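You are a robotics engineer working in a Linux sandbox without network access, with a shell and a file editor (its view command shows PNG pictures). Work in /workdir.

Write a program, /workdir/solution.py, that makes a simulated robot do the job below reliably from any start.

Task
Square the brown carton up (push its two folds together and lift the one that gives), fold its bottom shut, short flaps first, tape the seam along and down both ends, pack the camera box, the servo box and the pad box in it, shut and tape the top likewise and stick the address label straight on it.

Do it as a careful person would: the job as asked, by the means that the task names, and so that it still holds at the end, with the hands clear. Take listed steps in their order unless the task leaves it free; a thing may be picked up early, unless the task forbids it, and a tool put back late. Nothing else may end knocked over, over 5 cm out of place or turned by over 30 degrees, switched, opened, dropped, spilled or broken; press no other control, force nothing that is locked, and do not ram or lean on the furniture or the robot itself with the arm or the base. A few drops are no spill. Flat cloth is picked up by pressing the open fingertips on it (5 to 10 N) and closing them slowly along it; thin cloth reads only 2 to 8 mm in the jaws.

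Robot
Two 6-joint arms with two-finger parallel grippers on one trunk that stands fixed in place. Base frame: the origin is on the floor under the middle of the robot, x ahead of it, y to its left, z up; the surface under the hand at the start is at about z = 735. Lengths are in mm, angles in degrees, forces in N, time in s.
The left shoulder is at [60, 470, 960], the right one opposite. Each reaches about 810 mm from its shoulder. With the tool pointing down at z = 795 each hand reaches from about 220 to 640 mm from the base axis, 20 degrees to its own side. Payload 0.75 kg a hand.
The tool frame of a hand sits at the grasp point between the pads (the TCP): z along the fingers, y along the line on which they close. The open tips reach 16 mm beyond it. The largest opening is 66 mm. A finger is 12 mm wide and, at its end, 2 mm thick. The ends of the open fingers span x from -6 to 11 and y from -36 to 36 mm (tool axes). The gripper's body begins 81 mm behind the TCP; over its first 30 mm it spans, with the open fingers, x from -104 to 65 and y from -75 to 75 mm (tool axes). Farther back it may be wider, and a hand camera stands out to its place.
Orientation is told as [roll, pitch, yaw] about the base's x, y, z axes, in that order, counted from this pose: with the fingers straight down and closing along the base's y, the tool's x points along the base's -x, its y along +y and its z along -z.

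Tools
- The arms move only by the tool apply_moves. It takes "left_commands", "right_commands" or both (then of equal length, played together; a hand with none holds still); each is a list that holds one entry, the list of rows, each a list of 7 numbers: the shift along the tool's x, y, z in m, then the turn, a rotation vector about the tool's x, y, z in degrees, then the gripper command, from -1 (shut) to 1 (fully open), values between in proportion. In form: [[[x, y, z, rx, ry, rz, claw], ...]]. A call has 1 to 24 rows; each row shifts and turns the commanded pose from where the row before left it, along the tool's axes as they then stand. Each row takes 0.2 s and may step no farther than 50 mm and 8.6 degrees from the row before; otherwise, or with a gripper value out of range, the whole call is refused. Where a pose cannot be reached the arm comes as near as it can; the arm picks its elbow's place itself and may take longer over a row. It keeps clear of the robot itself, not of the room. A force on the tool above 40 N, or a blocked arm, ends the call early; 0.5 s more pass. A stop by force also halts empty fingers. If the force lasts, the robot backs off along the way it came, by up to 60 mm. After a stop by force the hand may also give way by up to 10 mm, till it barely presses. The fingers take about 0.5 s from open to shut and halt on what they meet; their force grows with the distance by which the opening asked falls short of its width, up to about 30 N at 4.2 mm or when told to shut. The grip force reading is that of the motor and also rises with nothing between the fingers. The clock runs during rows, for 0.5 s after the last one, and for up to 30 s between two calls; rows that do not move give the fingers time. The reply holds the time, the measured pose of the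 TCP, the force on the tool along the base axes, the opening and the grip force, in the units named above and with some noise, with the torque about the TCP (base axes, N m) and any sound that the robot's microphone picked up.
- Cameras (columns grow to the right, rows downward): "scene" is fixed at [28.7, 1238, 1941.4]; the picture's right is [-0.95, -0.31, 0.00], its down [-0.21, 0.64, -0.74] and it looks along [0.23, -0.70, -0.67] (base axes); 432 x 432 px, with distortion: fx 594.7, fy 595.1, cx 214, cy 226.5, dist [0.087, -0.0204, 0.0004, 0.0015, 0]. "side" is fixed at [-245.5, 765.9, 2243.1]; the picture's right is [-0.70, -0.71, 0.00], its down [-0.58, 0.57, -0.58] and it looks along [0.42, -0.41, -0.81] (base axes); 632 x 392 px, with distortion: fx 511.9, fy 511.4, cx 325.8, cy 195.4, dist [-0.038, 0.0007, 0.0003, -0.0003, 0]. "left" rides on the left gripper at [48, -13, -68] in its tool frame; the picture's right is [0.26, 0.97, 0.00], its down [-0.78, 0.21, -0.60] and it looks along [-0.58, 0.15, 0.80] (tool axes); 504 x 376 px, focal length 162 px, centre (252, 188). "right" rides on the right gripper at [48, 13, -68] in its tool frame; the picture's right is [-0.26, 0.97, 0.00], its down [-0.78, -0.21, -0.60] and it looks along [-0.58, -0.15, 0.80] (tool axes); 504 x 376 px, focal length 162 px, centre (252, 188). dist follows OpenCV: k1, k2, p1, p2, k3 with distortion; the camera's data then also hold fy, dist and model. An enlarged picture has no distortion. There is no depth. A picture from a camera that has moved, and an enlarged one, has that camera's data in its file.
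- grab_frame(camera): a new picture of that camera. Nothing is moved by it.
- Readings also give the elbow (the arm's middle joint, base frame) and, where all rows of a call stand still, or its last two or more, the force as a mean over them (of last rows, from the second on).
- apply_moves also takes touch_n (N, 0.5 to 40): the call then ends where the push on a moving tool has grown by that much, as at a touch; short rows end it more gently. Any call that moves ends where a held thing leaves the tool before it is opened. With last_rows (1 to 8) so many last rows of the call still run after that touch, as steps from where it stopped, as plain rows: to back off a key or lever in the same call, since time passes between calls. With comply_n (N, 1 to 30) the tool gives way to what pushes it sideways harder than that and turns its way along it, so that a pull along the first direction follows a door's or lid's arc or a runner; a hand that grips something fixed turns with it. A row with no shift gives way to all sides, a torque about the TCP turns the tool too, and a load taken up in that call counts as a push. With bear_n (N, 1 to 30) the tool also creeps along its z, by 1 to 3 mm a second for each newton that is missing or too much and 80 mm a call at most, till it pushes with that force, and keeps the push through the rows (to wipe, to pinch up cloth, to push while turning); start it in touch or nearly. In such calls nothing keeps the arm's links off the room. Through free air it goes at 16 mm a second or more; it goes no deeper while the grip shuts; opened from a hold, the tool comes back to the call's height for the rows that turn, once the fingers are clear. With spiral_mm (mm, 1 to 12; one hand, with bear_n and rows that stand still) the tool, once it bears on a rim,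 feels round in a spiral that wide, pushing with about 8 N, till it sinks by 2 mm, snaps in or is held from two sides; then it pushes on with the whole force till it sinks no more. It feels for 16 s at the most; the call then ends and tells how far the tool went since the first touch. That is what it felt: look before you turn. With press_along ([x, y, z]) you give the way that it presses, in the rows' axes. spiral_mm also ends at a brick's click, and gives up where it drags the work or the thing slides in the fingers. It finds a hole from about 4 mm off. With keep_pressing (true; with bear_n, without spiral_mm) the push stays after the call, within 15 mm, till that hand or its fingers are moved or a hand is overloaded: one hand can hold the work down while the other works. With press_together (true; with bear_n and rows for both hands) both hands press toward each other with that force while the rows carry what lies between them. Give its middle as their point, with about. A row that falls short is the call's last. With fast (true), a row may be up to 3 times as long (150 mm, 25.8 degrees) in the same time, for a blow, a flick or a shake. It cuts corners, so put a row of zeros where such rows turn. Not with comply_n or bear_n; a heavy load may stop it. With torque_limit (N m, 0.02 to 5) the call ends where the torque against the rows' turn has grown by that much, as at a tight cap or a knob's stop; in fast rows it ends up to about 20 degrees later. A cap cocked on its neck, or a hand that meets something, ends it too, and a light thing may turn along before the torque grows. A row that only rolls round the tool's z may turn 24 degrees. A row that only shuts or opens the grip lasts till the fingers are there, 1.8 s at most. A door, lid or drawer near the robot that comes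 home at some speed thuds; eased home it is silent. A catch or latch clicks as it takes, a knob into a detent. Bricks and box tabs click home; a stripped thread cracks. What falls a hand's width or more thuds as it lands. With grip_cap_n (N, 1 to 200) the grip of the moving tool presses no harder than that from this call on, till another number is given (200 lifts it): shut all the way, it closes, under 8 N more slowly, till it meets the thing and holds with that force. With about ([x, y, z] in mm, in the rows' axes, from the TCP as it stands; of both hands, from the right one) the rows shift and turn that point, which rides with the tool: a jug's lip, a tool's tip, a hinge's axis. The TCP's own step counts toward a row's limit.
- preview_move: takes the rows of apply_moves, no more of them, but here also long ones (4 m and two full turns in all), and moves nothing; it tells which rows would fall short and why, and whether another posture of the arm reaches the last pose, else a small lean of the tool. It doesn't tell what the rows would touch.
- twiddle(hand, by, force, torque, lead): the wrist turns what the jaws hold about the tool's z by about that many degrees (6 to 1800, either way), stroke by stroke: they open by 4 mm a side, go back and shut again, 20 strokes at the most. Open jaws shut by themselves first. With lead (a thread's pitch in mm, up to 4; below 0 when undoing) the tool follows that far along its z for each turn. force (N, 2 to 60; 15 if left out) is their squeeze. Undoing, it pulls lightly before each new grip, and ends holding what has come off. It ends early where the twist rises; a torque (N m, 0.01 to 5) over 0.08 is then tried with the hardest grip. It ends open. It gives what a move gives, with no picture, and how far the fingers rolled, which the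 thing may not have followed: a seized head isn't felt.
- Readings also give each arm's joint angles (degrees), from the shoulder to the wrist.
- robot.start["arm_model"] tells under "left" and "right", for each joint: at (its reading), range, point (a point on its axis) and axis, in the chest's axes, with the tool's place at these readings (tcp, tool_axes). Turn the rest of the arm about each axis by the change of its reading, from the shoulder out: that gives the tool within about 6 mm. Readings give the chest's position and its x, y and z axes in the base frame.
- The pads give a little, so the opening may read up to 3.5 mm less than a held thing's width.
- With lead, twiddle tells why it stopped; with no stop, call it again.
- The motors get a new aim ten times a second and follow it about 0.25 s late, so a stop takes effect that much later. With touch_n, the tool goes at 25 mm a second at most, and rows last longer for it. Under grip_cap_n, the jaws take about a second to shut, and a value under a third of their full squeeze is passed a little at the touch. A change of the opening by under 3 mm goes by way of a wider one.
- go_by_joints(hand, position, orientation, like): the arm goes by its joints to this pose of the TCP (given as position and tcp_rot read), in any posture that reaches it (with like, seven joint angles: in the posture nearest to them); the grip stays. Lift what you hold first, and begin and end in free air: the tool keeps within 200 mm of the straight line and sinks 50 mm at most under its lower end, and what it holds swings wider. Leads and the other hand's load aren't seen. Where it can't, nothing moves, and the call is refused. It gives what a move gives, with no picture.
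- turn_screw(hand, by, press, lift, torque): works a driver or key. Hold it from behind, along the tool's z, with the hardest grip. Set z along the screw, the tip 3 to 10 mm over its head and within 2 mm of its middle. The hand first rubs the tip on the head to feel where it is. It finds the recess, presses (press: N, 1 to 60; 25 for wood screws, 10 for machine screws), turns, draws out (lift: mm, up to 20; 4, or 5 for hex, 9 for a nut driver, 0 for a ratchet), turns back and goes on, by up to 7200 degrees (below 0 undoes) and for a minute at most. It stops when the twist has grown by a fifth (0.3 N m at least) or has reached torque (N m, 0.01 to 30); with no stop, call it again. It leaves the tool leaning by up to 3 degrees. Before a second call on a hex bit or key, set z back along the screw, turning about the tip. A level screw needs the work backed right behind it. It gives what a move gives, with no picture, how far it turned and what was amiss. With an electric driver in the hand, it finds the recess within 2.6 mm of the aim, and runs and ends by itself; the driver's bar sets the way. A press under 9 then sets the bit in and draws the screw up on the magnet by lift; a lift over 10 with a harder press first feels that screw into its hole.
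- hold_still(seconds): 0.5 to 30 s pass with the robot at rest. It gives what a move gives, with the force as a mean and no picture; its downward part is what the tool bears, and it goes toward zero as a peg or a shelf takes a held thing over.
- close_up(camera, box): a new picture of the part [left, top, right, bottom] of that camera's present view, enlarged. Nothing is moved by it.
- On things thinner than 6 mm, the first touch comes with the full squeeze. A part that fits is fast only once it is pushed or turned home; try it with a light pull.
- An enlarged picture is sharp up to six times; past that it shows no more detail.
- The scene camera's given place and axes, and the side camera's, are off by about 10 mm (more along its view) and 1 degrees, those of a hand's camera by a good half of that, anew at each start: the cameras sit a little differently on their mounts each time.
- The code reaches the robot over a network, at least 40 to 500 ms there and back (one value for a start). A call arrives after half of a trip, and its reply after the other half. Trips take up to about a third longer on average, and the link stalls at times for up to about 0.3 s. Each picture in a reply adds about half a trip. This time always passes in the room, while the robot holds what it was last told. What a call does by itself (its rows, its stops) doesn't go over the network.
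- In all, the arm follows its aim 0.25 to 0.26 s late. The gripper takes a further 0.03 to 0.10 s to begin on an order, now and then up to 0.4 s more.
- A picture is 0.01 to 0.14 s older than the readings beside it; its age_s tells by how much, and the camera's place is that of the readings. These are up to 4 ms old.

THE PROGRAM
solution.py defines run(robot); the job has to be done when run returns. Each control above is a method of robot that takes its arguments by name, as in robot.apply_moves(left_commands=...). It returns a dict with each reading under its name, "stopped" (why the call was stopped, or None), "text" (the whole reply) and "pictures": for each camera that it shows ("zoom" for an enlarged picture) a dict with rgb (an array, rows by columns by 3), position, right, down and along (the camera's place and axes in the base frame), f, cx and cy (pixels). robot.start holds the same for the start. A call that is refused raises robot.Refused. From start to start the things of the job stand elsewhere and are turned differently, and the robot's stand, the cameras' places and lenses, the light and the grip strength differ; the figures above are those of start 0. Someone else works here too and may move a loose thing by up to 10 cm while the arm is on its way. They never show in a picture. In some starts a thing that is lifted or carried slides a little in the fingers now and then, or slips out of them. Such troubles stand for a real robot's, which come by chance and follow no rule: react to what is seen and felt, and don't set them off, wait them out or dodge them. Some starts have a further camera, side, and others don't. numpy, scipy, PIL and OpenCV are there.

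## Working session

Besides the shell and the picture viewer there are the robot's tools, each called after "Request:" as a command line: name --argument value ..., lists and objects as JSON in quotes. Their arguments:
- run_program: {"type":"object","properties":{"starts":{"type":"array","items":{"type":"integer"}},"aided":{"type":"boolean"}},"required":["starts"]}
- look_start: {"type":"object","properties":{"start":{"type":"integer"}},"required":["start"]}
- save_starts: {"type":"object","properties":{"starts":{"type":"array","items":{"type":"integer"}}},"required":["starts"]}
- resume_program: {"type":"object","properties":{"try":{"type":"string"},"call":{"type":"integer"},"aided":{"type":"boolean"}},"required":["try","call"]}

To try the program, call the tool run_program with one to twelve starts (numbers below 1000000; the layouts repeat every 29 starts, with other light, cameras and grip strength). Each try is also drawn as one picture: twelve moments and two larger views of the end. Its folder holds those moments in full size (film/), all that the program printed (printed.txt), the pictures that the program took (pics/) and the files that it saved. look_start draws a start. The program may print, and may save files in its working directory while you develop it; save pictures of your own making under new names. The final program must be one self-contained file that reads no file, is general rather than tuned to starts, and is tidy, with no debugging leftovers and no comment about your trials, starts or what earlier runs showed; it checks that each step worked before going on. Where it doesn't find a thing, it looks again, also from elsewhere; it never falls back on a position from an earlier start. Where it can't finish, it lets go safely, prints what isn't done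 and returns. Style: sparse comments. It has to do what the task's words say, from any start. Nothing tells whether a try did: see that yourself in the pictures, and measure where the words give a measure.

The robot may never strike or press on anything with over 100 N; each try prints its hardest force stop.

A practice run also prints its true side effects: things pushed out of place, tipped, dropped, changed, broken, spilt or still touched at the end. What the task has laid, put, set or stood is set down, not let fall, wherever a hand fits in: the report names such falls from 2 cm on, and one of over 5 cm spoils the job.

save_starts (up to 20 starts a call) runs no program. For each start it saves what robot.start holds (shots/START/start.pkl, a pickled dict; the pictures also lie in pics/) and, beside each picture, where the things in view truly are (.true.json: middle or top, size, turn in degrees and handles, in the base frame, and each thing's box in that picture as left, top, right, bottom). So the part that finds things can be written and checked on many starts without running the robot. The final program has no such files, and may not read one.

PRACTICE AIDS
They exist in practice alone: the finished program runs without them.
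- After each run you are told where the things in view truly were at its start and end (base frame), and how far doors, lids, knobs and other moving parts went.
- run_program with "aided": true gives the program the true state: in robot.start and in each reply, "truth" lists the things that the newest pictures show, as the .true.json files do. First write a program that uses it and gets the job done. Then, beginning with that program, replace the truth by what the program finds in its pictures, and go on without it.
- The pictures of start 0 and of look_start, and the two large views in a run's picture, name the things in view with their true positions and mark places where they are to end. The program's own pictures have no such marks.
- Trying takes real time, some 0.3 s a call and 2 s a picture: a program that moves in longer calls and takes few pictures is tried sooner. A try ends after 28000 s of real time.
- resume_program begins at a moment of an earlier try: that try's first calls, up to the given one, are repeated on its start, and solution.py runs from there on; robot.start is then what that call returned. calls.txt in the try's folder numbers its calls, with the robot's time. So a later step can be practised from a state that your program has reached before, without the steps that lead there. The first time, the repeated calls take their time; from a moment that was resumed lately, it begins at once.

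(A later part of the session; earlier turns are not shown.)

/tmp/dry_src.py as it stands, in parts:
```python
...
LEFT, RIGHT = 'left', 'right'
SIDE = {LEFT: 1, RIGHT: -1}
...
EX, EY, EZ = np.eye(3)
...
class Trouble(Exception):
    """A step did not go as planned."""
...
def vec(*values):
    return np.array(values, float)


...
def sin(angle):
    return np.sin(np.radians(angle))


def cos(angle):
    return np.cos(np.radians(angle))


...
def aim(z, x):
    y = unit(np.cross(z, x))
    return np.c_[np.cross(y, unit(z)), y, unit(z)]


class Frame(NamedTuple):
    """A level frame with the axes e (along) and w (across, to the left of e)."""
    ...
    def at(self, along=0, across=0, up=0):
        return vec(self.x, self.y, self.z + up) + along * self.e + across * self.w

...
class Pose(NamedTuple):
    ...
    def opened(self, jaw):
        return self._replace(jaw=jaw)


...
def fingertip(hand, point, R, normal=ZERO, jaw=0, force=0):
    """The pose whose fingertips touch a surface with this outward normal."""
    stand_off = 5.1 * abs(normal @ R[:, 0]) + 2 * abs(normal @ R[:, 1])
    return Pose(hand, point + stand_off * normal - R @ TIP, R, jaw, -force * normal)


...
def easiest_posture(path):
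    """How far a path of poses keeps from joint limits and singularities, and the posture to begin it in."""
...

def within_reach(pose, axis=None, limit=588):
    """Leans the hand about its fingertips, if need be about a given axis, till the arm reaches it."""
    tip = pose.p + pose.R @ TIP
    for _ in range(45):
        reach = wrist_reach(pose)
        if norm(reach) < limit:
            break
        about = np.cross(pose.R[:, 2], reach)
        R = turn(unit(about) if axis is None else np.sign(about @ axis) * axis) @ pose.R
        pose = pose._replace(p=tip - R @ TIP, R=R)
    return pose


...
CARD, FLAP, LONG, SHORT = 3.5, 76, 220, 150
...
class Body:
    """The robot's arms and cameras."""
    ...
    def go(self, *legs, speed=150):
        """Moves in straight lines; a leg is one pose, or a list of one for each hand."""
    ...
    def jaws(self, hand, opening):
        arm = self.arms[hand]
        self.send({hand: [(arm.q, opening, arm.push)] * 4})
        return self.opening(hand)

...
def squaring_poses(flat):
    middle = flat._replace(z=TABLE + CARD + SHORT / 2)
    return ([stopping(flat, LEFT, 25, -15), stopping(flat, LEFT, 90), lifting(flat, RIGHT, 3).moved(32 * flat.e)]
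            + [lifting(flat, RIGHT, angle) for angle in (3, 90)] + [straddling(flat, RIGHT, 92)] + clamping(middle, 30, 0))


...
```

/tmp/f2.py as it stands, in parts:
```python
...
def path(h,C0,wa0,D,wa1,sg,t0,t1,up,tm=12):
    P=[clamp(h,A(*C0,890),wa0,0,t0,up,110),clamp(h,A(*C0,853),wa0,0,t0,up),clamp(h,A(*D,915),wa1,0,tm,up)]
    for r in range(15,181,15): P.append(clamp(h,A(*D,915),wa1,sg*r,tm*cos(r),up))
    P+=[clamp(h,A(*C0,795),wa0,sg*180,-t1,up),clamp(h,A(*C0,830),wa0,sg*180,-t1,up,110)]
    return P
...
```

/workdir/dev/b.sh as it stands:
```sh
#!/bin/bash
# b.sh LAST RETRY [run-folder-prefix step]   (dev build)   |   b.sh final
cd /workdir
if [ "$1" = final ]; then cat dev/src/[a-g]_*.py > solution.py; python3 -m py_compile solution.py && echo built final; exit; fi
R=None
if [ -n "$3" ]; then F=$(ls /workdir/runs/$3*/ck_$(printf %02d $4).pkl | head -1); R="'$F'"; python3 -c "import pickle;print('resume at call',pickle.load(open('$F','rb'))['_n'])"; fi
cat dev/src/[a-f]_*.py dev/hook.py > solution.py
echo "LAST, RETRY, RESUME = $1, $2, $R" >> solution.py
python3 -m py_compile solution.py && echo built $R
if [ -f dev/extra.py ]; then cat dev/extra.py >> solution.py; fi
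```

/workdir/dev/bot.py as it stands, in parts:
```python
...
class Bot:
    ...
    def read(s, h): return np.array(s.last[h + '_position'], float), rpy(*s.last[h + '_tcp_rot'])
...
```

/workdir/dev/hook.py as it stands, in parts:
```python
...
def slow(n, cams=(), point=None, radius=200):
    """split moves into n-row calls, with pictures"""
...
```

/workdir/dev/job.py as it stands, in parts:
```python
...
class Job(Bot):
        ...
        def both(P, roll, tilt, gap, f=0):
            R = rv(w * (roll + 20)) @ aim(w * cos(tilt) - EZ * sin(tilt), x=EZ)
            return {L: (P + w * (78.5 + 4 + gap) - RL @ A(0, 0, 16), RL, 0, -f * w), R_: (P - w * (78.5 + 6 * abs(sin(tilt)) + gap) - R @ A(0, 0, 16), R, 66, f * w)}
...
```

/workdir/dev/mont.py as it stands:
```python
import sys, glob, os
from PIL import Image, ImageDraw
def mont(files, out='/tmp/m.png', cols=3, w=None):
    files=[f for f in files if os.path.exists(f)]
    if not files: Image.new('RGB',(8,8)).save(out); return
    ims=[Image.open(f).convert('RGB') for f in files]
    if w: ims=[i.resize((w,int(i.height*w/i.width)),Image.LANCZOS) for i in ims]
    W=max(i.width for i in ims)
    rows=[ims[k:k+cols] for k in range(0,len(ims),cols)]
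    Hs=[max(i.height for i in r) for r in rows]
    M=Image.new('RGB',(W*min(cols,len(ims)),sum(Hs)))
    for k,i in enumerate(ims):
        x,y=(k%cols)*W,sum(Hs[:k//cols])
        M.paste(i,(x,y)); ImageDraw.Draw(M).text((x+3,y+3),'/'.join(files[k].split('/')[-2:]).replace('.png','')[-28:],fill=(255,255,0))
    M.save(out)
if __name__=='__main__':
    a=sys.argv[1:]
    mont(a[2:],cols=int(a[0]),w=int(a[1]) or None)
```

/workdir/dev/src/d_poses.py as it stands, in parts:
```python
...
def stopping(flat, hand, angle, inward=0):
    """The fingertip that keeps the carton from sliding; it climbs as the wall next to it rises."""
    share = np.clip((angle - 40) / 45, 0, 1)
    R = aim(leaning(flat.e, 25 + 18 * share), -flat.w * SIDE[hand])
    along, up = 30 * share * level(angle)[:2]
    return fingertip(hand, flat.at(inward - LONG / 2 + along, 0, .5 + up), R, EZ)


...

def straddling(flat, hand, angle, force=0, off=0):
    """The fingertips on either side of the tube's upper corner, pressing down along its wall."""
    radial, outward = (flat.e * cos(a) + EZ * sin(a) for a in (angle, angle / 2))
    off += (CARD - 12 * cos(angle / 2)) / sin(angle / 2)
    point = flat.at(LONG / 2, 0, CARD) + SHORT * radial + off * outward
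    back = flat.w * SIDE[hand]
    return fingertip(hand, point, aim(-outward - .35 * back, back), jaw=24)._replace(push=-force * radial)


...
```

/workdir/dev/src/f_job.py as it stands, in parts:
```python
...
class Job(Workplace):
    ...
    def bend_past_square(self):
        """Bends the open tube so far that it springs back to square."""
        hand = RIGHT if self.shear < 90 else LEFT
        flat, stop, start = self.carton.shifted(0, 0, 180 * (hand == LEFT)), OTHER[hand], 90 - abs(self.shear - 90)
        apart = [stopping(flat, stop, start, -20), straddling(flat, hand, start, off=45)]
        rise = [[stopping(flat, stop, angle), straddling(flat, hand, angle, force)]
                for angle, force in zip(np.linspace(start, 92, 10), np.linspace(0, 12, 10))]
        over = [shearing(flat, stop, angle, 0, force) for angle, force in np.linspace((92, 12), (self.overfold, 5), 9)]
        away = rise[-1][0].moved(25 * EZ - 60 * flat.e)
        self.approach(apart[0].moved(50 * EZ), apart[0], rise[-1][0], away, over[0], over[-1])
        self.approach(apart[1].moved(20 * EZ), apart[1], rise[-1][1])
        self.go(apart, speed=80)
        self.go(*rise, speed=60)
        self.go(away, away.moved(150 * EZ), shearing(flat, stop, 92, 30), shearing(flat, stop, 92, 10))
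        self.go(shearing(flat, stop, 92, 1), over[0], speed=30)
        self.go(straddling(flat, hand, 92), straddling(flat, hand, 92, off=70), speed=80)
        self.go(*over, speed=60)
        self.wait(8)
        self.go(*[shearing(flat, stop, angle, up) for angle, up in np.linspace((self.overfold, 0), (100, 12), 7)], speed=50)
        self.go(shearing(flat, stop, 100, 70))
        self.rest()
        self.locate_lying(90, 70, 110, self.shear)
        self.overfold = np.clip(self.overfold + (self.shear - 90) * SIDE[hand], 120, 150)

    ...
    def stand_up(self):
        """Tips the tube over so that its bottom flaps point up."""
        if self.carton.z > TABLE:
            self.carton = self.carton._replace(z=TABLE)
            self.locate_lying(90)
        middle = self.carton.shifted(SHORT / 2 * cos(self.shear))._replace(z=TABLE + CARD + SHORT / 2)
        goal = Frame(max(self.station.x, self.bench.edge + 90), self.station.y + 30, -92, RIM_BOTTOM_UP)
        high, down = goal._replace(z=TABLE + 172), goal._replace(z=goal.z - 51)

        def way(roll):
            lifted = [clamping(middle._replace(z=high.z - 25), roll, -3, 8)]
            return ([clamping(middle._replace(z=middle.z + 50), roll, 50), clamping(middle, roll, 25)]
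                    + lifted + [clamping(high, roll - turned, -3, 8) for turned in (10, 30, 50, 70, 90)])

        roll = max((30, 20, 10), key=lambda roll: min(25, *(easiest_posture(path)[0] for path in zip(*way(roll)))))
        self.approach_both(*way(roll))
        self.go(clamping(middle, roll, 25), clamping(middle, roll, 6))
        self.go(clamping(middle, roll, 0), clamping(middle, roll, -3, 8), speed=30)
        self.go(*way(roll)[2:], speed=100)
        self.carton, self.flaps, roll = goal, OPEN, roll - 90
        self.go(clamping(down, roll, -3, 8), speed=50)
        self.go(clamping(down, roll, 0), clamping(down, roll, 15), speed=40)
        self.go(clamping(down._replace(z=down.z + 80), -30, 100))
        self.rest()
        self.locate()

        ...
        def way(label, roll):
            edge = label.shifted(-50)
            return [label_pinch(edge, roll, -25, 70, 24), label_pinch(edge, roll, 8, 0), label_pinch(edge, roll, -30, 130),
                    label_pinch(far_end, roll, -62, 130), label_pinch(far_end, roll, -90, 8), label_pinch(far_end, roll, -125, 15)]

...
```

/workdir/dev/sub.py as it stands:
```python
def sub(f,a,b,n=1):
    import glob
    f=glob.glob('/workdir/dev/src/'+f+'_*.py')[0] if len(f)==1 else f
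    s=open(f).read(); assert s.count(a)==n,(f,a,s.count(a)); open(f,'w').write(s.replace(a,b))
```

Request:
resume_program --try "065_start0" --call 119 --aided true

```text
start 0: the program ran to its end; ended at 195 s after 31 calls; force stops 0; side effects: none; picture: runs/070_start0/film.png
truly, at the start (base frame, mm): brown carton middle [361.0, 96.0, 737.0], turned -94.0 degrees; camera box middle [613.0, 236.0, 752.0], turned 89.0 degrees; brown carton inside top [317.0, 99.0, 813.0], turned -94.0 degrees; servo box middle [523.0, 282.0, 755.0], turned -104.0 degrees; pad box middle [439.0, 391.0, 751.0], turned 6.0 degrees; address label middle [498.0, -450.0, 810.0], turned -100.0 degrees; ball of twine middle [435.0, 520.0, 770.0], turned -90.0 degrees; brown carton back bottom flap middle [261.0, -47.0, 746.0], turned to 0.0 degrees (shut 90.0, open 0.0); brown carton back wall middle [350.0, -54.0, 746.0], turned to 178.0 degrees (shut 90.0, open 0.0); brown carton left wall middle [364.0, 131.0, 743.0], turned to 2.0 degrees (shut 90.0, open 0.0); brown carton left top flap middle [449.0, 124.0, 743.0], turned to 0.0 degrees (shut 90.0, open 0.0); brown carton back top flap middle [438.0, -61.0, 746.0], turned to 0.0 degrees (shut 90.0, open 0.0); brown carton front bottom flap middle [273.0, 103.0, 737.0], turned to 0.0 degrees (shut 90.0, open 0.0); brown carton left bottom flap middle [279.0, 137.0, 743.0], turned to 0.0 degrees (shut 90.0, open 0.0); brown carton front top flap middle [450.0, 89.0, 737.0], turned to 0.0 degrees (shut 90.0, open 0.0); red tape gun middle [433.0, -275.0, 764.0], turned -5.0 degrees
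truly, at the end (base frame, mm): brown carton middle [368.0, 139.0, 737.0], turned -97.0 degrees; camera box middle [603.0, 317.0, 752.0], turned 96.0 degrees; brown carton inside top [324.0, 145.0, 813.0], turned -97.0 degrees; servo box middle [523.0, 282.0, 755.0], turned -104.0 degrees; pad box middle [439.0, 391.0, 751.0], turned 6.0 degrees; address label middle [498.0, -450.0, 810.0], turned -100.0 degrees; brown carton left wall middle [374.0, 188.0, 783.0], turned to 34.7 degrees (shut 90.0, open 0.0); brown carton right wall middle [347.0, -32.0, 780.0], turned to 34.7 degrees (shut 90.0, open 0.0); brown carton left top flap middle [458.0, 178.0, 783.0], turned to 0.0 degrees (shut 90.0, open 0.0); brown carton left bottom flap middle [290.0, 199.0, 783.0], turned to 0.0 degrees (shut 90.0, open 0.0); brown carton right bottom flap middle [263.0, -22.0, 780.0], turned to 0.0 degrees (shut 90.0, open 0.0); brown carton right top flap middle [431.0, -43.0, 780.0], turned to 0.0 degrees (shut 90.0, open 0.0); brown carton back wall middle [353.0, 17.0, 826.0], turned to 145.3 degrees (shut 90.0, open 0.0); brown carton front top flap middle [456.0, 128.0, 737.0], turned to 0.1 degrees (shut 90.0, open 0.0); brown carton back bottom flap middle [265.0, 28.0, 826.0], turned to 0.0 degrees (shut 90.0, open 0.0); brown carton front bottom flap middle [280.0, 150.0, 737.0], turned to 0.0 degrees (shut 90.0, open 0.0)
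truly, parts that move: brown carton back bottom flap turns from 90 (shut) to 0 (open) degrees: 0 at the start, 0 to 0 on the way, 0 at the end; brown carton back wall turns from 90 (shut) to 0 (open) degrees: 178 at the start, 86 to 178 on the way, 145.3 at the end; brown carton left wall turns from 90 (shut) to 0 (open) degrees: 2 at the start, 2 to 94 on the way, 34.7 at the end; brown carton left top flap turns from 90 (shut) to 0 (open) degrees: 0 at the start, 0 to 0 on the way, 0 at the end; brown carton back top flap turns from 90 (shut) to 0 (open) degrees: 0 at the start, 0 to 0 on the way, 0 at the end; brown carton front bottom flap turns from 90 (shut) to 0 (open) degrees: 0 at the start, 0 to 0.1 on the way, 0 at the end; brown carton left bottom flap turns from 90 (shut) to 0 (open) degrees: 0 at the start, 0 to 0 on the way, 0 at the end; brown carton front top flap turns from 90 (shut) to 0 (open) degrees: 0 at the start, 0 to 0.1 on the way, 0.1 at the end
```

```bash
cd /workdir; dev/L 070
```

```text
## 070_start0/log.txt
===== 3 square the carton, call 119, 142s, cpu 1
   plan_flat  (369 133 -97.0)
   plan_box pad box (441 395 7.1)
   plan_box camera box (604 322 96.2)
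   plan_box servo box (526 286 77.8)
   find carton (368 134 -97.0) TRUE [368.0, 131.0, 737.0] -98.0 tilt 0 lW=2
   lying (369 143 -96.9) 35.5 TRUE [368.0, 139.0, 737.0] -97.0 tilt 0 lW=35
   TROUBLE the right hand cannot reach [349.   2. 890.] ['square:1414', 'bend_past_square:1397', 'go:689']
===== FAILED square the carton
```

```bash
cd /workdir; cat > /tmp/r.py <<'E'
import sys; sys.argv=sys.argv[:1]
exec(open('/workdir/dev/dry2.py').read())
def st(flat,hand,angle,tilt,sg,off=0):
    radial, outward = (flat.e * cos(a) + EZ * sin(a) for a in (angle, angle / 2))
    off += (CARD - 12 * cos(angle / 2)) / sin(angle / 2)
    point = flat.at(LONG / 2, 0, CARD) + SHORT * radial + off * outward
    back = flat.w * SIDE[hand]
    return fingertip(hand, point, aim(-outward - tilt * back, sg*back), jaw=24)
flats=[Frame(x,y,a) for x,y in((360,100),(370,220),(450,100),(460,200)) for a in (-110,-100,-90,-75)]
for tilt in -.6,-.4,-.2,0,.2,.5,.7,1:
  for sg in 1,-1:
    print(tilt,sg,np.array([easiest_posture([st(f,RIGHT,30,tilt,sg,45)]+[st(f,RIGHT,a,tilt,sg) for a in (30,60,92)])[0] for f in flats]))
E
python3 /tmp/r.py
```

```text
-0.6 1 [ 28.  24.  17.  -3.  20.   5. -15. -47.  23.  16.  -6. -39.  -0. -19.
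 -40. -73.]
-0.6 -1 [ 28.  24.  18.  -0.  21.   7. -13. -45.  23.  16.  -3. -36.   1. -17.
 -38. -71.]
-0.4 1 [ 30.  27.  22.   8.  25.  17.  -1. -31.  26.  20.  10. -23.  10.  -6.
 -25. -57.]
-0.4 -1 [ 30.  28.  22.   9.  25.  18.   1. -29.  26.  21.  12. -21.  12.  -4.
 -23. -55.]
-0.2 1 [ 22.  30.  26.  14.  17.  24.  14. -14.  29.  24.  17.  -4.  21.   7.
  -9. -39.]
-0.2 -1 [ 22.  30.  26.  15.  16.  25.  15. -12.  29.  25.  18.  -2.  22.   9.
  -7. -37.]
0 1 [  8.  19.  29.  20.   1.  15.  23.   4.  15.  27.  22.   8.  11.  20.
   7. -20.]
0 -1 [  8.  18.  29.  20.   1.  14.  23.   6.  15.  27.  22.   9.  10.  21.
   8. -17.]
0.2 1 [ 5.  4. 14. 24.  5. -1. 12. 16.  3. 13. 25. 14. -1.  9. 20. -2.]
0.2 -1 [ 5.  3. 14. 24.  5. -5. 12. 17.  3. 13. 24. 15. -1.  8. 20.  0.]
0.5 1 [23. 11. -2. 10. 26. 12.  0. 12. 15.  4.  2. 20. 17.  3.  0. 13.]
0.5 -1 [ 24. -20. -17.  10.  26.   7.   1.  11.   5.   4.   2.  19.  17. -78.
  -8.  14.]
0.7 1 [25. 22. 10.  2. 24. 24. 12.  4. 26. 14.  1.  8. 22. 15.  2. 10.]
0.7 -1 [ 30.  10.  -4.   2.  23.  22.  -3.   4.  21. -24. -21.   7.  22.   6.
 -77.   9.]
1 1 [26. 23. 24. 11. 18. 23. 24.  7. 27. 27. 15.  3. 17. 22. 16.  2.]
1 -1 [ 28.  28.   1.  12.  17.  23.  15. -36.  27.  12.  -7.   4.  16.  21.
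  -1.   1.]
```

```bash
cd /workdir; python3 - <<'E'
import sys,re; sys.path.insert(0,'dev')
from sub import sub
sub('a','''def within_reach(''','''def easiest(options, legs):
    """The first option that leaves the arms enough freedom, or else the most; legs gives its poses for one or both."""
    return max(options, key=lambda option: min(18, *(easiest_posture(path)[0] for path in zip(*legs(option)))))


def within_reach(''')
sub('d','def straddling(flat, hand, angle, force=0, off=0):','def straddling(flat, hand, slant, angle, force=0, off=0):')
sub('d','- .35 * back','- slant * back')
sub('e','straddling(flat, RIGHT, 92)','straddling(flat, RIGHT, 0, 92)')
s=open('dev/src/f_job.py').read()
s=s.replace('straddling(flat, hand, ','straddling(flat, hand, slant, ')
s=s.replace('''        apart = [stopping(flat, stop, start, -20), st''','''        slant = easiest((0, -.2, .2, .7), lambda slant: [[straddling(flat, hand, slant, a)] for a in (start - 8, 70, 92)])
        apart = [stopping(flat, stop, start, -20), st''')
open('dev/src/f_job.py','w').write(s)
sub('f','roll = max((30, 20, 10), key=lambda roll: min(25, *(easiest_posture(path)[0] for path in zip(*way(roll)))))','roll = easiest((30, 20, 10, 0), way)')
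E
python3 dev/dry2.py 3 0;  dev/b.sh 20 0 065 3
```

```text
## 3 edge 285 station (380, 0, -34) 559s | 2 carton->(410,120) camera->(607,279) pad->(528,318)
## 0 edge 235 station (380, 0, -34) 549s | 2 carton->(370,120) camera->(596,395)
resume at call 119
built '/workdir/runs/065_start0/ck_03.pkl'
```

Request:
resume_program --try "065_start0" --call 119 --aided true

```text
start 0: the program ran to its end; ended at 206 s after 34 calls; force stops 0; side effects: none; picture: runs/071_start0/film.png
truly, at the start (base frame, mm): brown carton middle [361.0, 96.0, 737.0], turned -94.0 degrees; camera box middle [613.0, 236.0, 752.0], turned 89.0 degrees; brown carton inside top [317.0, 99.0, 813.0], turned -94.0 degrees; servo box middle [523.0, 282.0, 755.0], turned -104.0 degrees; pad box middle [439.0, 391.0, 751.0], turned 6.0 degrees; address label middle [498.0, -450.0, 810.0], turned -100.0 degrees; ball of twine middle [435.0, 520.0, 770.0], turned -90.0 degrees; brown carton back bottom flap middle [261.0, -47.0, 746.0], turned to 0.0 degrees (shut 90.0, open 0.0); brown carton back wall middle [350.0, -54.0, 746.0], turned to 178.0 degrees (shut 90.0, open 0.0); brown carton left wall middle [364.0, 131.0, 743.0], turned to 2.0 degrees (shut 90.0, open 0.0); brown carton left top flap middle [449.0, 124.0, 743.0], turned to 0.0 degrees (shut 90.0, open 0.0); brown carton back top flap middle [438.0, -61.0, 746.0], turned to 0.0 degrees (shut 90.0, open 0.0); brown carton front bottom flap middle [273.0, 103.0, 737.0], turned to 0.0 degrees (shut 90.0, open 0.0); brown carton left bottom flap middle [279.0, 137.0, 743.0], turned to 0.0 degrees (shut 90.0, open 0.0); brown carton front top flap middle [450.0, 89.0, 737.0], turned to 0.0 degrees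 (shut 90.0, open 0.0); red tape gun middle [433.0, -275.0, 764.0], turned -5.0 degrees
truly, at the end (base frame, mm): brown carton middle [366.0, 138.0, 737.0], turned -97.0 degrees; camera box middle [603.0, 317.0, 752.0], turned 96.0 degrees; brown carton inside top [322.0, 143.0, 813.0], turned -97.0 degrees; servo box middle [523.0, 282.0, 755.0], turned -104.0 degrees; pad box middle [439.0, 391.0, 751.0], turned 6.0 degrees; address label middle [498.0, -450.0, 810.0], turned -100.0 degrees; brown carton back wall middle [367.0, 143.0, 890.0], turned to 88.1 degrees (shut 90.0, open 0.0); brown carton right wall middle [353.0, 29.0, 814.0], turned to 92.0 degrees (shut 90.0, open 0.0); brown carton back top flap middle [455.0, 132.0, 890.0], turned to 0.1 degrees (shut 90.0, open 0.0); brown carton back bottom flap middle [279.0, 153.0, 890.0], turned to 0.1 degrees (shut 90.0, open 0.0); brown carton right top flap middle [438.0, 19.0, 813.0], turned to 0.0 degrees (shut 90.0, open 0.0); brown carton right bottom flap middle [269.0, 39.0, 814.0], turned to 0.0 degrees (shut 90.0, open 0.0); brown carton left wall middle [380.0, 251.0, 814.0], turned to 92.0 degrees (shut 90.0, open 0.0); brown carton front top flap middle [454.0, 127.0, 737.0], turned to 1.1 degrees (shut 90.0, open 0.0); brown carton left top flap middle [464.0, 241.0, 814.0], turned to 0.0 degrees (shut 90.0, open 0.0); brown carton front bottom flap middle [278.0, 148.0, 737.0], turned to 0.0 degrees (shut 90.0, open 0.0)
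truly, parts that move: brown carton back bottom flap turns from 90 (shut) to 0 (open) degrees: 0 at the start, 0 to 0.1 on the way, 0.1 at the end; brown carton back wall turns from 90 (shut) to 0 (open) degrees: 178 at the start, 86.2 to 178 on the way, 88.1 at the end; brown carton left wall turns from 90 (shut) to 0 (open) degrees: 2 at the start, 2 to 93.8 on the way, 92 at the end; brown carton left top flap turns from 90 (shut) to 0 (open) degrees: 0 at the start, 0 to 0 on the way, 0 at the end; brown carton back top flap turns from 90 (shut) to 0 (open) degrees: 0 at the start, 0 to 0.1 on the way, 0.1 at the end; brown carton front bottom flap turns from 90 (shut) to 0 (open) degrees: 0 at the start, 0 to 0.1 on the way, 0 at the end; brown carton left bottom flap turns from 90 (shut) to 0 (open) degrees: 0 at the start, 0 to 0 on the way, 0 at the end; brown carton front top flap turns from 90 (shut) to 0 (open) degrees: 0 at the start, 0 to 1.1 on the way, 1.1 at the end
```

```bash
cd /workdir; dev/L 071
```

```text
## 071_start0/log.txt
===== 3 square the carton, call 119, 142s, cpu 1
   plan_flat  (369 133 -97.0)
   plan_box pad box (441 395 7.1)
   plan_box camera box (604 322 96.2)
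   plan_box servo box (526 286 77.8)
   find carton (368 134 -97.0) TRUE [368.0, 131.0, 737.0] -98.0 tilt 0 lW=2
   lying (369 143 -96.6) 34.9 TRUE [368.0, 139.0, 737.0] -97.0 tilt 0 lW=34
  . 153 206s a  r [353 -16 945] e[  3.1  34.8 -36.4] r0.3 F[-2 -3  0] o24.6  STOP stopped in row 7 (right hand): the held thing left the tool; the commanded pose is now the measured one 
   TROUBLE stopped in row 7 (right hand): the held thing left the tool; the commanded pose is now the measured one ['square:1420', 'bend_past_square:1406', 'go:701']
===== FAILED square the carton
```

```bash
cd /workdir; python3 - <<'E'
import sys,re; sys.path.insert(0,'dev')
from sub import sub
sub('f','''        self.go(straddling(flat, hand, slant, 92), straddling(flat, hand, slant, 92, off=70), speed=80)
''','''        self.go(straddling(flat, hand, slant, 92))
        self.jaws(hand, 66)
        self.go(straddling(flat, hand, slant, 92, off=70).opened(66), speed=80)
''')
E
dev/b.sh 20 0 065 3
```

```text
resume at call 119
built '/workdir/runs/065_start0/ck_03.pkl'
```

Request:
resume_program --try "065_start0" --call 119 --aided true

```text
start 0: the program ran to its end; ended at 271 s after 71 calls; force stops 0; side effects: none; picture: runs/072_start0/film.png
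truly, at the start (base frame, mm): brown carton middle [361.0, 96.0, 737.0], turned -94.0 degrees; camera box middle [613.0, 236.0, 752.0], turned 89.0 degrees; brown carton inside top [317.0, 99.0, 813.0], turned -94.0 degrees; servo box middle [523.0, 282.0, 755.0], turned -104.0 degrees; pad box middle [439.0, 391.0, 751.0], turned 6.0 degrees; address label middle [498.0, -450.0, 810.0], turned -100.0 degrees; ball of twine middle [435.0, 520.0, 770.0], turned -90.0 degrees; brown carton back bottom flap middle [261.0, -47.0, 746.0], turned to 0.0 degrees (shut 90.0, open 0.0); brown carton back wall middle [350.0, -54.0, 746.0], turned to 178.0 degrees (shut 90.0, open 0.0); brown carton left wall middle [364.0, 131.0, 743.0], turned to 2.0 degrees (shut 90.0, open 0.0); brown carton left top flap middle [449.0, 124.0, 743.0], turned to 0.0 degrees (shut 90.0, open 0.0); brown carton back top flap middle [438.0, -61.0, 746.0], turned to 0.0 degrees (shut 90.0, open 0.0); brown carton front bottom flap middle [273.0, 103.0, 737.0], turned to 0.0 degrees (shut 90.0, open 0.0); brown carton left bottom flap middle [279.0, 137.0, 743.0], turned to 0.0 degrees (shut 90.0, open 0.0); brown carton front top flap middle [450.0, 89.0, 737.0], turned to 0.0 degrees (shut 90.0, open 0.0); red tape gun middle [433.0, -275.0, 764.0], turned -5.0 degrees
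truly, at the end (base frame, mm): brown carton middle [359.0, 39.0, 737.0], turned -85.0 degrees; camera box middle [603.0, 317.0, 752.0], turned 96.0 degrees; brown carton inside top [314.0, 35.0, 813.0], turned -85.0 degrees; servo box middle [528.0, 293.0, 755.0], turned -106.0 degrees; pad box middle [439.0, 391.0, 751.0], turned 6.0 degrees; address label middle [498.0, -450.0, 810.0], turned -100.0 degrees; brown carton left wall middle [350.0, 140.0, 813.0], turned to 81.7 degrees (shut 90.0, open 0.0); brown carton left bottom flap middle [265.0, 132.0, 813.0], turned to -0.0 degrees (shut 90.0, open 0.0); brown carton left top flap middle [435.0, 146.0, 813.0], turned to 1.3 degrees (shut 90.0, open 0.0); red tape gun middle [433.0, -275.0, 764.0], turned -5.0 degrees; brown carton right bottom flap middle [285.0, -90.0, 812.0], turned to 0.0 degrees (shut 90.0, open 0.0); brown carton right wall middle [369.0, -83.0, 813.0], turned to 81.7 degrees (shut 90.0, open 0.0); brown carton back wall middle [361.0, 18.0, 889.0], turned to 98.3 degrees (shut 90.0, open 0.0); brown carton back bottom flap middle [272.0, 10.0, 889.0], turned to 0.0 degrees (shut 90.0, open 0.0); brown carton back top flap middle [449.0, 25.0, 889.0], turned to -0.4 degrees (shut 90.0, open 0.0); ball of twine middle [435.0, 520.0, 770.0], turned -90.0 degrees
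truly, parts that move: brown carton back bottom flap turns from 90 (shut) to 0 (open) degrees: 0 at the start, 0 to 0 on the way, 0 at the end; brown carton back wall turns from 90 (shut) to 0 (open) degrees: 178 at the start, 45 to 178 on the way, 98.3 at the end; brown carton left wall turns from 90 (shut) to 0 (open) degrees: 2 at the start, 2 to 135 on the way, 81.7 at the end; brown carton left top flap turns from 90 (shut) to 0 (open) degrees: 0 at the start, 0 to 2.9 on the way, 1.3 at the end; brown carton back top flap turns from 90 (shut) to 0 (open) degrees: 0 at the start, -0.4 to 0 on the way, -0.4 at the end; brown carton front bottom flap turns from 90 (shut) to 0 (open) degrees: 0 at the start, 0 to 0.1 on the way, 0.1 at the end; brown carton left bottom flap turns from 90 (shut) to 0 (open) degrees: 0 at the start, 0 to 0 on the way, -0 at the end; brown carton front top flap turns from 90 (shut) to 0 (open) degrees: 0 at the start, 0 to 1.1 on the way, 0.9 at the end
```

```bash
cd /workdir; dev/L 072
```

```text
## 072_start0/log.txt
===== 3 square the carton, call 119, 142s, cpu 1
   plan_flat  (369 133 -97.0)
   plan_box pad box (441 395 7.1)
   plan_box camera box (604 322 96.2)
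   plan_box servo box (526 286 77.8)
   find carton (368 134 -97.0) TRUE [368.0, 131.0, 737.0] -98.0 tilt 0 lW=2
   lying (371 143 -97.4) 34.9 TRUE [369.0, 138.0, 737.0] -98.0 tilt 0 lW=34
   lying (365 142 -100.7) 91.2 TRUE [364.0, 137.0, 737.0] -101.0 tilt 0 lW=92
===== 4 stand it bottom up, call 166, 233s, cpu 7
   TROUBLE in locate the carton is not as it should be
   TROUBLE the carton is not as it should be ['stand_up:1451', 'g:1799', 'locate:1216']
===== FAILED stand it bottom up
```

```bash
cd /workdir; dev/L 072 4 9 a | head -24; ls runs/072*/film; python3 dev/mont.py 4 450 runs/072*/film/0[6-9]*.png
```

```text
## 072_start0/log.txt
===== 4 stand it bottom up, call 166, 233s, cpu 7
  . 167 237s g  l [399 322 871] e[1.  0.2 0.9] r0.4 F[-4 -1  1] o65.9   
  . 168 239s g  r [332 -34 871] e[0.2 0.2 0.8] r0.2 F[-3 -4  1] o65.6   
  . 169 240s a  l [391 279 821] e[1.5 0.3 4.3] r0.6 F[2 0 0] o65.9 r [340   9 821] e[-1.6 -2.   1.9] r0.2 F[-2 -4  2] o65.6   
  . 170 242s a  l [389 270 821] e[2.3 5.  3.8] r0.8 F[ 4 20  5] o65.9 r [342  18 821] e[-0.5 -2.8  0.4] r0.3 F[-10 -25   9] o65.9   
  . 171 247s a  l [392 158 907] e[-2.1 -5.2  2.1] r0.7 F[-5  2  2] o65.8 r [383 -98 907] e[-2.7  4.7  1.2] r0.4 F[-4 -3  1] o66.0   
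  . 172 249s a  l [392 158 861] e[2.2 2.2 6.9] r0.9 F[-5 12  8] o64.6 r [383 -98 861] e[ 3.4 -3.7  2.8] r0.7 F[ -6 -16   5] o66.0   
  . 173 251s a  l [392 176 861] e[ 1.2 -0.5  1.2] r0.3 F[ 4 -1 -4] o65.8 r [ 382 -116  860] e[ 0.4 -0.2  1. ] r0.4 F[ 5  2 -4] o65.8   
  . 174 254s a  l [392 261 947] e[0.  0.4 1. ] r0.3 F[ 4  0 -1] o65.8 r [ 376 -201  947] e[ 0.5 -0.9  0.2] r0.5 F[ 5  1 -1] o65.8   
  . 175 255s g  l [ 366  292 1002] e[0.3 0.  0.2] r0.2 F[4 0 0] o65.8   
  . 176 257s g  l [ 330  320 1040] e[0.4 0.5 0. ] r0.2 F[4 0 0] o65.8   
  . 177 258s g  r [ 361 -264 1003] e[0.1 0.4 0.2] r0.4 F[ 5  1 -1] o65.8   
  . 178 260s g  r [ 330 -320 1040] e[-0.1  0.2  0.8] r0.3 F[3 0 1] o65.8   
     fit [393.1  44.3 -89.   92.    7.4 -25.3  16.1  17. ] [18  8 17 21]
  . 183 263s g  l [ 300  440 1020] e[ 0.1 -0.1 -0.3] r0.3 F[4 1 1] o65.8   
  . 184 265s g  r [ 300 -440 1020] e[ 0.4 -0.   0.3] r0.2 F[4 0 2] o65.8   
     fit [ 356.3   84.7 -156.8   89.3   14.7   -8.3   -0.4   13.5] [16  0 16 12]
  . 189 269s g  l [ 330  320 1040] e[-0.1  0.   1. ] r0.4 F[-3 -1 -1] o65.8   
  . 190 271s g  r [ 330 -320 1040] e[-0.7 -0.3  0.3] r0.1 F[-4  0 -2] o65.8   
   TROUBLE in locate the carton is not as it should be
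   TROUBLE the carton is not as it should be ['stand_up:1451', 'g:1799', 'locate:1216']
===== FAILED stand it bottom up
00_142s.png
01_150s.png
02_160s.png
03_169s.png
04_179s.png
05_191s.png
06_214s.png
07_226s.png
08_239s.png
09_254s.png
10_269s.png
11_271s.png
```

View /tmp/m.png

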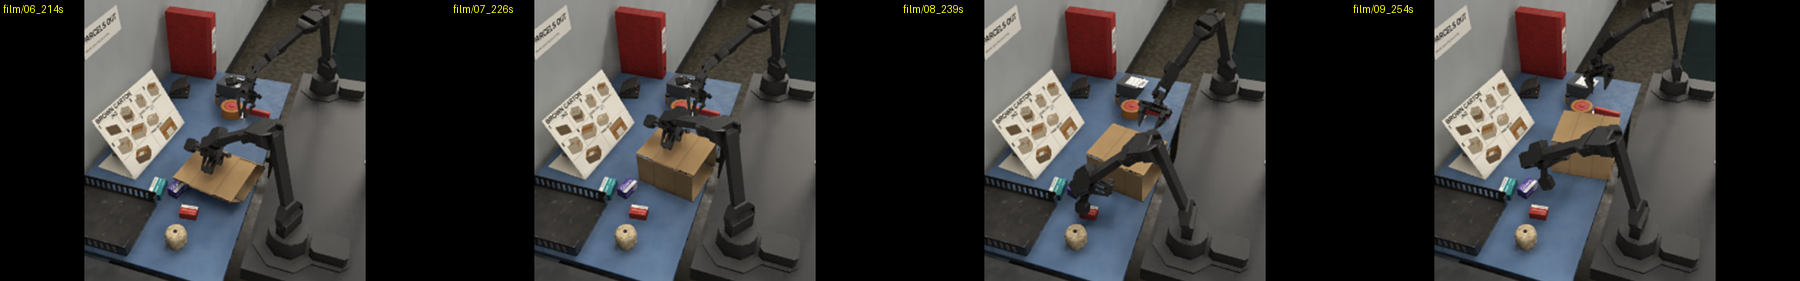

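```bash
cd /workdir; f=$(grep -l "truth t2" runs/*/log.txt | tail -1); grep -A22 -m1 "===== tumble" $f | cut -c1-200
```

```text
===== tumble call 13
   truth t0 ([363.0, 116.0, 737.0], -94.0, 0) {'rw': 89.1, 'rB': -0.0, 'rT': -0.0, 'lw': 89.1, 'lT': -0.0, 'lB': -0.0, 'bw': 90.9, 'bB': 0.0, 'bT': 0.0}
40 jump l [373.  289.3 863.7] err [-0.4  0.2 -0.2] [ 0.1  0.2 -0.1] F [0.5 0.4 2.3] op 0.1  
43 jump r [348.3 -63.  863.7] err [-0.2 -0.4 -1.1] [ 0.2  0.1 -0.2] F [1.5 0.5 0.2] op 0.0  
45 move r [351.3 -21.1 813.7] err [-0.9 -1.5  0.4] [0.3 0.1 0.1] F [-2.2 -3.3  1.9] op 66.0  
45 move l [370.1 247.4 813.7] err [2.1 1.8 0.3] [-0.1 -0.1 -0.1] F [-2.7  2.   2.2] op 65.7  
46 move r [352.3  -6.1 813.7] err [ 5.  -9.3  1.2] [-0.2  0.3 -0.7] F [ -9.9 -31.   15.3] op 65.4  
46 move l [369.  232.4 813.7] err [ 9.9 15.  -1. ] [ 0.2 -0.1  2.2] F [-5.6 30.3 15.6] op 65.4  
   truth t1 ([370.0, 112.0, 737.0], -95.0, 0) {'rw': 90.5, 'lw': 90.5, 'rB': -0.0, 'lT': -0.0, 'lB': -0.0, 'rT': -0.0, 'bw': 89.5, 'bB': 0.0, 'fB': 0.1, 'fT': 0.1}
52 move r [405.3 -89.5 907.1] err [  4.2 -10.3  -2.4] [-0.1 -0.9  0.1] F [ -6.1 -14.    1.7] op 65.9  
52 move l [422.  149.  907.1] err [ 6.1 13.9 -2.8] [ 0.4 -0.6  0.6] F [-4.8 14.3 -0.2] op 66.0  
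   truth t2 ([342.0, 35.0, 905.0], -96.0, 90) {'lw': 91.7, 'rw': 91.7, 'rB': -0.0, 'lT': -0.0, 'lB': -0.0, 'rT': -0.0, 'bw': 88.3, 'bT': 0.0, 'bB': 0.0, 'fB': 0.1}
54 move r [405.3 -89.5 863.1] err [  5.6 -10.2   0.6] [ 0.  -0.8  0. ] F [ -7.2 -15.8   4.4] op 65.9  
54 move l [422.  149.  863.1] err [ 8.2 13.6 -1.8] [-0.1 -0.8  0.6] F [-3.3 14.4  1.9] op 66.0  
   truth t3 ([344.0, 36.0, 863.0], -97.0, 90) {'lw': 91.5, 'rw': 91.4, 'rB': -0.0, 'lT': -0.0, 'lB': -0.0, 'rT': -0.0, 'bw': 88.6, 'bB': 0.0, 'bT': 0.7, 'fB': 0.1}
56 move r [ 403.8 -111.5  863.1] err [-0.5 -0.6  2.7] [ 0.3 -0.1  0.4] F [ 4.6  2.9 -3.2] op 65.9  
56 move l [423.6 170.9 863.1] err [-0.9  1.1  1.8] [-0.2  0.1 -0.4] F [ 4.9 -2.1 -2.4] op 66.1  
57 move r [ 396.3 -196.1  944.7] err [-1.8  0.3 -0.4] [ 0.3 -0.1 -0. ] F [ 4.5 -0.2 -1.3] op 65.9  
57 move l [427.9 255.8 944.7] err [-0.  -0.2  0. ] [-0.2  0.  -0.2] F [ 5.6 -0.2 -1.1] op 66.1  
   truth t4 ([341.0, 34.0, 861.0], -96.0, 90) {'lB': -0.0, 'rB': -0.0, 'lw': 90.9, 'rw': 90.9, 'lT': -0.0, 'rT': -0.0, 'fB': 0.1, 'bB': 0.0, 'bw': 89.1}
===== done tumble call 26
```

```bash
cd /workdir; cat > dev/extra.py <<'E'
_go = Body.go
def go(self, *legs, speed=150):
    if speed == 100:
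        undo = slow(3, ('side',), vec(380, 80, 880), 260); _go(self, *legs, speed=speed); raise Trouble('enough')
    _go(self, *legs, speed=speed)
Body.go = go
E
dev/b.sh 4 0 072 4
```

```text
resume at call 166
built '/workdir/runs/072_start0/ck_04.pkl'
```

Request:
resume_program --try "072_start0" --call 166 --aided true

```text
start 0: the program ran to its end; ended at 254 s after 28 calls; force stops 0; side effects: carton back is still touched; picture: runs/073_start0/film.png
truly, at the start (base frame, mm): brown carton middle [361.0, 96.0, 737.0], turned -94.0 degrees; camera box middle [613.0, 236.0, 752.0], turned 89.0 degrees; brown carton inside top [317.0, 99.0, 813.0], turned -94.0 degrees; servo box middle [523.0, 282.0, 755.0], turned -104.0 degrees; pad box middle [439.0, 391.0, 751.0], turned 6.0 degrees; address label middle [498.0, -450.0, 810.0], turned -100.0 degrees; ball of twine middle [435.0, 520.0, 770.0], turned -90.0 degrees; brown carton back bottom flap middle [261.0, -47.0, 746.0], turned to 0.0 degrees (shut 90.0, open 0.0); brown carton back wall middle [350.0, -54.0, 746.0], turned to 178.0 degrees (shut 90.0, open 0.0); brown carton left wall middle [364.0, 131.0, 743.0], turned to 2.0 degrees (shut 90.0, open 0.0); brown carton left top flap middle [449.0, 124.0, 743.0], turned to 0.0 degrees (shut 90.0, open 0.0); brown carton back top flap middle [438.0, -61.0, 746.0], turned to 0.0 degrees (shut 90.0, open 0.0); brown carton front bottom flap middle [273.0, 103.0, 737.0], turned to 0.0 degrees (shut 90.0, open 0.0); brown carton left bottom flap middle [279.0, 137.0, 743.0], turned to 0.0 degrees (shut 90.0, open 0.0); brown carton front top flap middle [450.0, 89.0, 737.0], turned to 0.0 degrees (shut 90.0, open 0.0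); red tape gun middle [433.0, -275.0, 764.0], turned -5.0 degrees
truly, at the end (base frame, mm): brown carton middle [375.0, 163.0, 737.0], turned -96.0 degrees; camera box middle [603.0, 317.0, 752.0], turned 96.0 degrees; brown carton inside top [330.0, 167.0, 813.0], turned -96.0 degrees; servo box middle [527.0, 292.0, 755.0], turned -106.0 degrees; pad box middle [439.0, 391.0, 751.0], turned 6.0 degrees; address label middle [498.0, -450.0, 810.0], turned -100.0 degrees; brown carton back wall middle [364.0, 63.0, 853.0], turned to 131.7 degrees (shut 90.0, open 0.0); brown carton back top flap middle [453.0, 54.0, 853.0], turned to -0.2 degrees (shut 90.0, open 0.0); brown carton left wall middle [381.0, 224.0, 796.0], turned to 48.3 degrees (shut 90.0, open 0.0); brown carton back bottom flap middle [276.0, 73.0, 852.0], turned to 0.1 degrees (shut 90.0, open 0.0); brown carton right wall middle [358.0, 2.0, 793.0], turned to 48.3 degrees (shut 90.0, open 0.0); brown carton left top flap middle [466.0, 214.0, 795.0], turned to 1.3 degrees (shut 90.0, open 0.0); brown carton right top flap middle [442.0, -7.0, 793.0], turned to 0.0 degrees (shut 90.0, open 0.0); brown carton left bottom flap middle [297.0, 233.0, 796.0], turned to 0.0 degrees (shut 90.0, open 0.0); brown carton right bottom flap middle [273.0, 11.0, 793.0], turned to 0.0 degrees (shut 90.0, open 0.0); brown carton front top flap middle [463.0, 153.0, 737.0], turned to 0.8 degrees (shut 90.0, open 0.0)
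truly, parts that move: brown carton back bottom flap turns from 90 (shut) to 0 (open) degrees: 0 at the start, 0 to 0.1 on the way, 0.1 at the end; brown carton back wall turns from 90 (shut) to 0 (open) degrees: 178 at the start, 45 to 178 on the way, 131.7 at the end; brown carton left wall turns from 90 (shut) to 0 (open) degrees: 2 at the start, 2 to 135 on the way, 48.3 at the end; brown carton left top flap turns from 90 (shut) to 0 (open) degrees: 0 at the start, 0 to 2.7 on the way, 1.3 at the end; brown carton back top flap turns from 90 (shut) to 0 (open) degrees: 0 at the start, -0.3 to 0.1 on the way, -0.2 at the end; brown carton front bottom flap turns from 90 (shut) to 0 (open) degrees: 0 at the start, 0 to 0.3 on the way, 0.3 at the end; brown carton left bottom flap turns from 90 (shut) to 0 (open) degrees: 0 at the start, 0 to 0 on the way, 0 at the end; brown carton front top flap turns from 90 (shut) to 0 (open) degrees: 0 at the start, 0 to 1.1 on the way, 0.8 at the end
```

```bash
cd /workdir; dev/L 073 0 99 a | tail -22; python3 dev/mont.py 4 400 runs/073*/s0*.jpg
```

```text
  . 167 234s g  l [399 322 871] e[ 1.1 -0.1  1.3] r0.5 F[-3  0  1] o65.9   
  . 168 236s g  r [332 -34 871] e[0.3 0.3 0.5] r0.2 F[-3 -3  1] o65.7   
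  . 169 237s a  l [391 279 821] e[0.9 0.3 2.8] r0.3 F[ 3 -1 -1] o65.9 r [340   9 821] e[-1.8 -1.3  2.3] r0.2 F[-3 -4  2] o65.7   
  . 170 239s a  l [389 270 821] e[2.7 4.9 3.5] r1.0 F[ 4 22  3] o65.9 r [342  18 821] e[ 1.7 -3.3  0.7] r0.4 F[ -7 -25   8] o65.7   
  . 171 240s a  l [389 270 872] e[-3.2 -7.3  2.2] r1.0 F[ 0  1 -3] o65.9 r [342  18 872] e[-2.6  3.2  0.8] r0.4 F[ 0 -1 -2] o65.7   
       TRUE [373.0, 153.0, 770.0] -101.0 tilt 17 lW=63
  . 174 242s a  l [388 238 896] e[-2.2 -6.7  2.7] r0.7 F[ 0  1 -2] o65.9 r [352 -15 896] e[-2.9  3.3  3.7] r0.5 F[ 3  3 -2] o65.7   
       TRUE [380.0, 121.0, 765.0] -101.0 tilt 15 lW=69
  . 177 244s a  l [387 190 907] e[-2.8 -9.1  4.2] r1.2 F[ 0  1 -2] o65.9 r [367 -65 907] e[-4.   4.7  3.9] r0.9 F[ 3  4 -3] o65.7   
       TRUE [386.0, 118.0, 737.0] -98.0 tilt 0 lW=76
  . 180 246s a  l [386 158 914] e[-4.2 -7.   3.1] r0.8 F[-5  0  0] o65.9 r [378 -98 914] e[-3.6  6.2  4.7] r0.8 F[-4 -2  0] o65.7   
       TRUE [386.0, 118.0, 737.0] -98.0 tilt 0 lW=76
  . 183 248s a  l [389 158 913] e[-2.9 -7.8  5. ] r1.6 F[-5  0  4] o65.7 r [380 -98 913] e[-4.3  5.6  2.6] r0.6 F[-4 -2  1] o65.7   
       TRUE [386.0, 118.0, 737.0] -98.0 tilt 0 lW=75
  . 186 250s a  l [390 158 911] e[-2.  -8.4  6.6] r1.3 F[-4  0  3] o65.5 r [381 -98 911] e[-3.8  6.1  2.1] r0.6 F[-5 -2  1] o65.7   
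       TRUE [380.0, 152.0, 737.0] -97.0 tilt 0 lW=61
  . 189 252s a  l [391 158 909] e[-2.2 -6.6  2. ] r0.7 F[-4  1  3] o65.9 r [382 -98 909] e[-3.1  6.   2.2] r0.8 F[-5 -2  2] o65.7   
       TRUE [378.0, 160.0, 737.0] -96.0 tilt 0 lW=53
  . 192 254s a  l [392 158 907] e[-2.4 -6.7  2.8] r0.9 F[-4  1  2] o65.8 r [383 -98 907] e[-3.7  5.9  1.9] r0.7 F[-5 -2  2] o65.7   
       TRUE [375.0, 163.0, 737.0] -96.0 tilt 0 lW=48
   TROUBLE enough ['stand_up:1445', 'go:1867']
===== FAILED stand it bottom up
```

View /tmp/m.png

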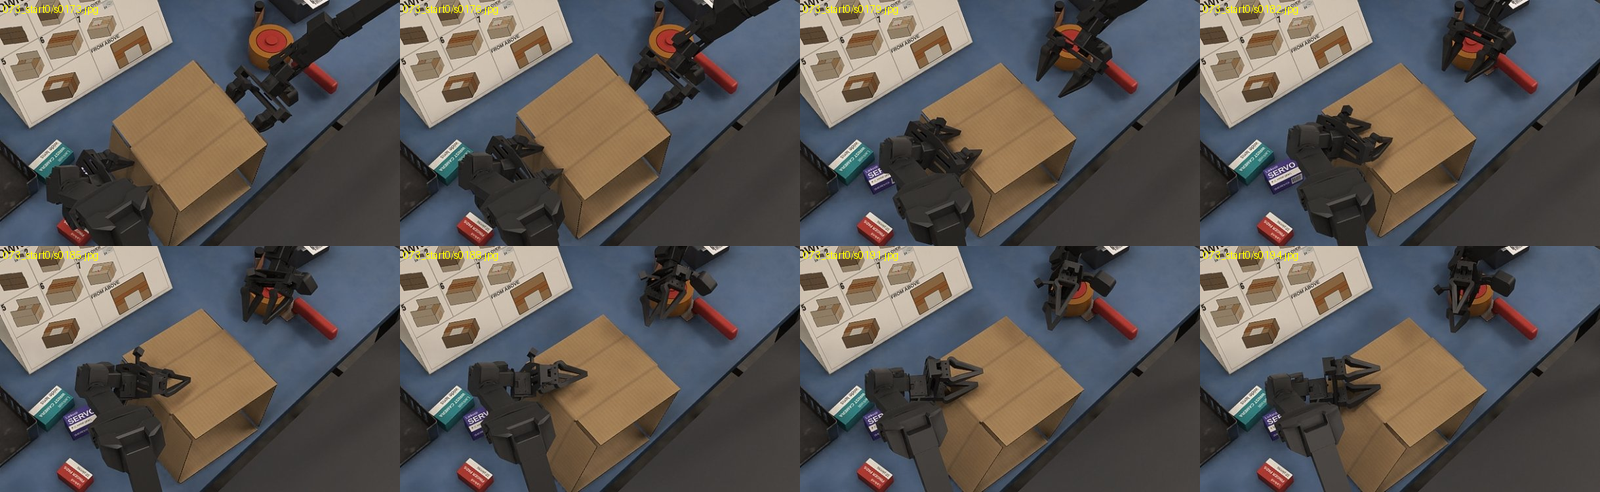

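```bash
cd /workdir; cat > dev/extra.py <<'E'
_go = Body.go
def go(self, *legs, speed=150):
    if speed == 100:
        undo = slow(1, (LEFT, 'side'), vec(380, 200, 820), 150); _go(self, legs[0], speed=50); raise Trouble('enough')
    _go(self, *legs, speed=speed)
Body.go = go
E
dev/b.sh 4 0 072 4
```

```text
resume at call 166
built '/workdir/runs/072_start0/ck_04.pkl'
```

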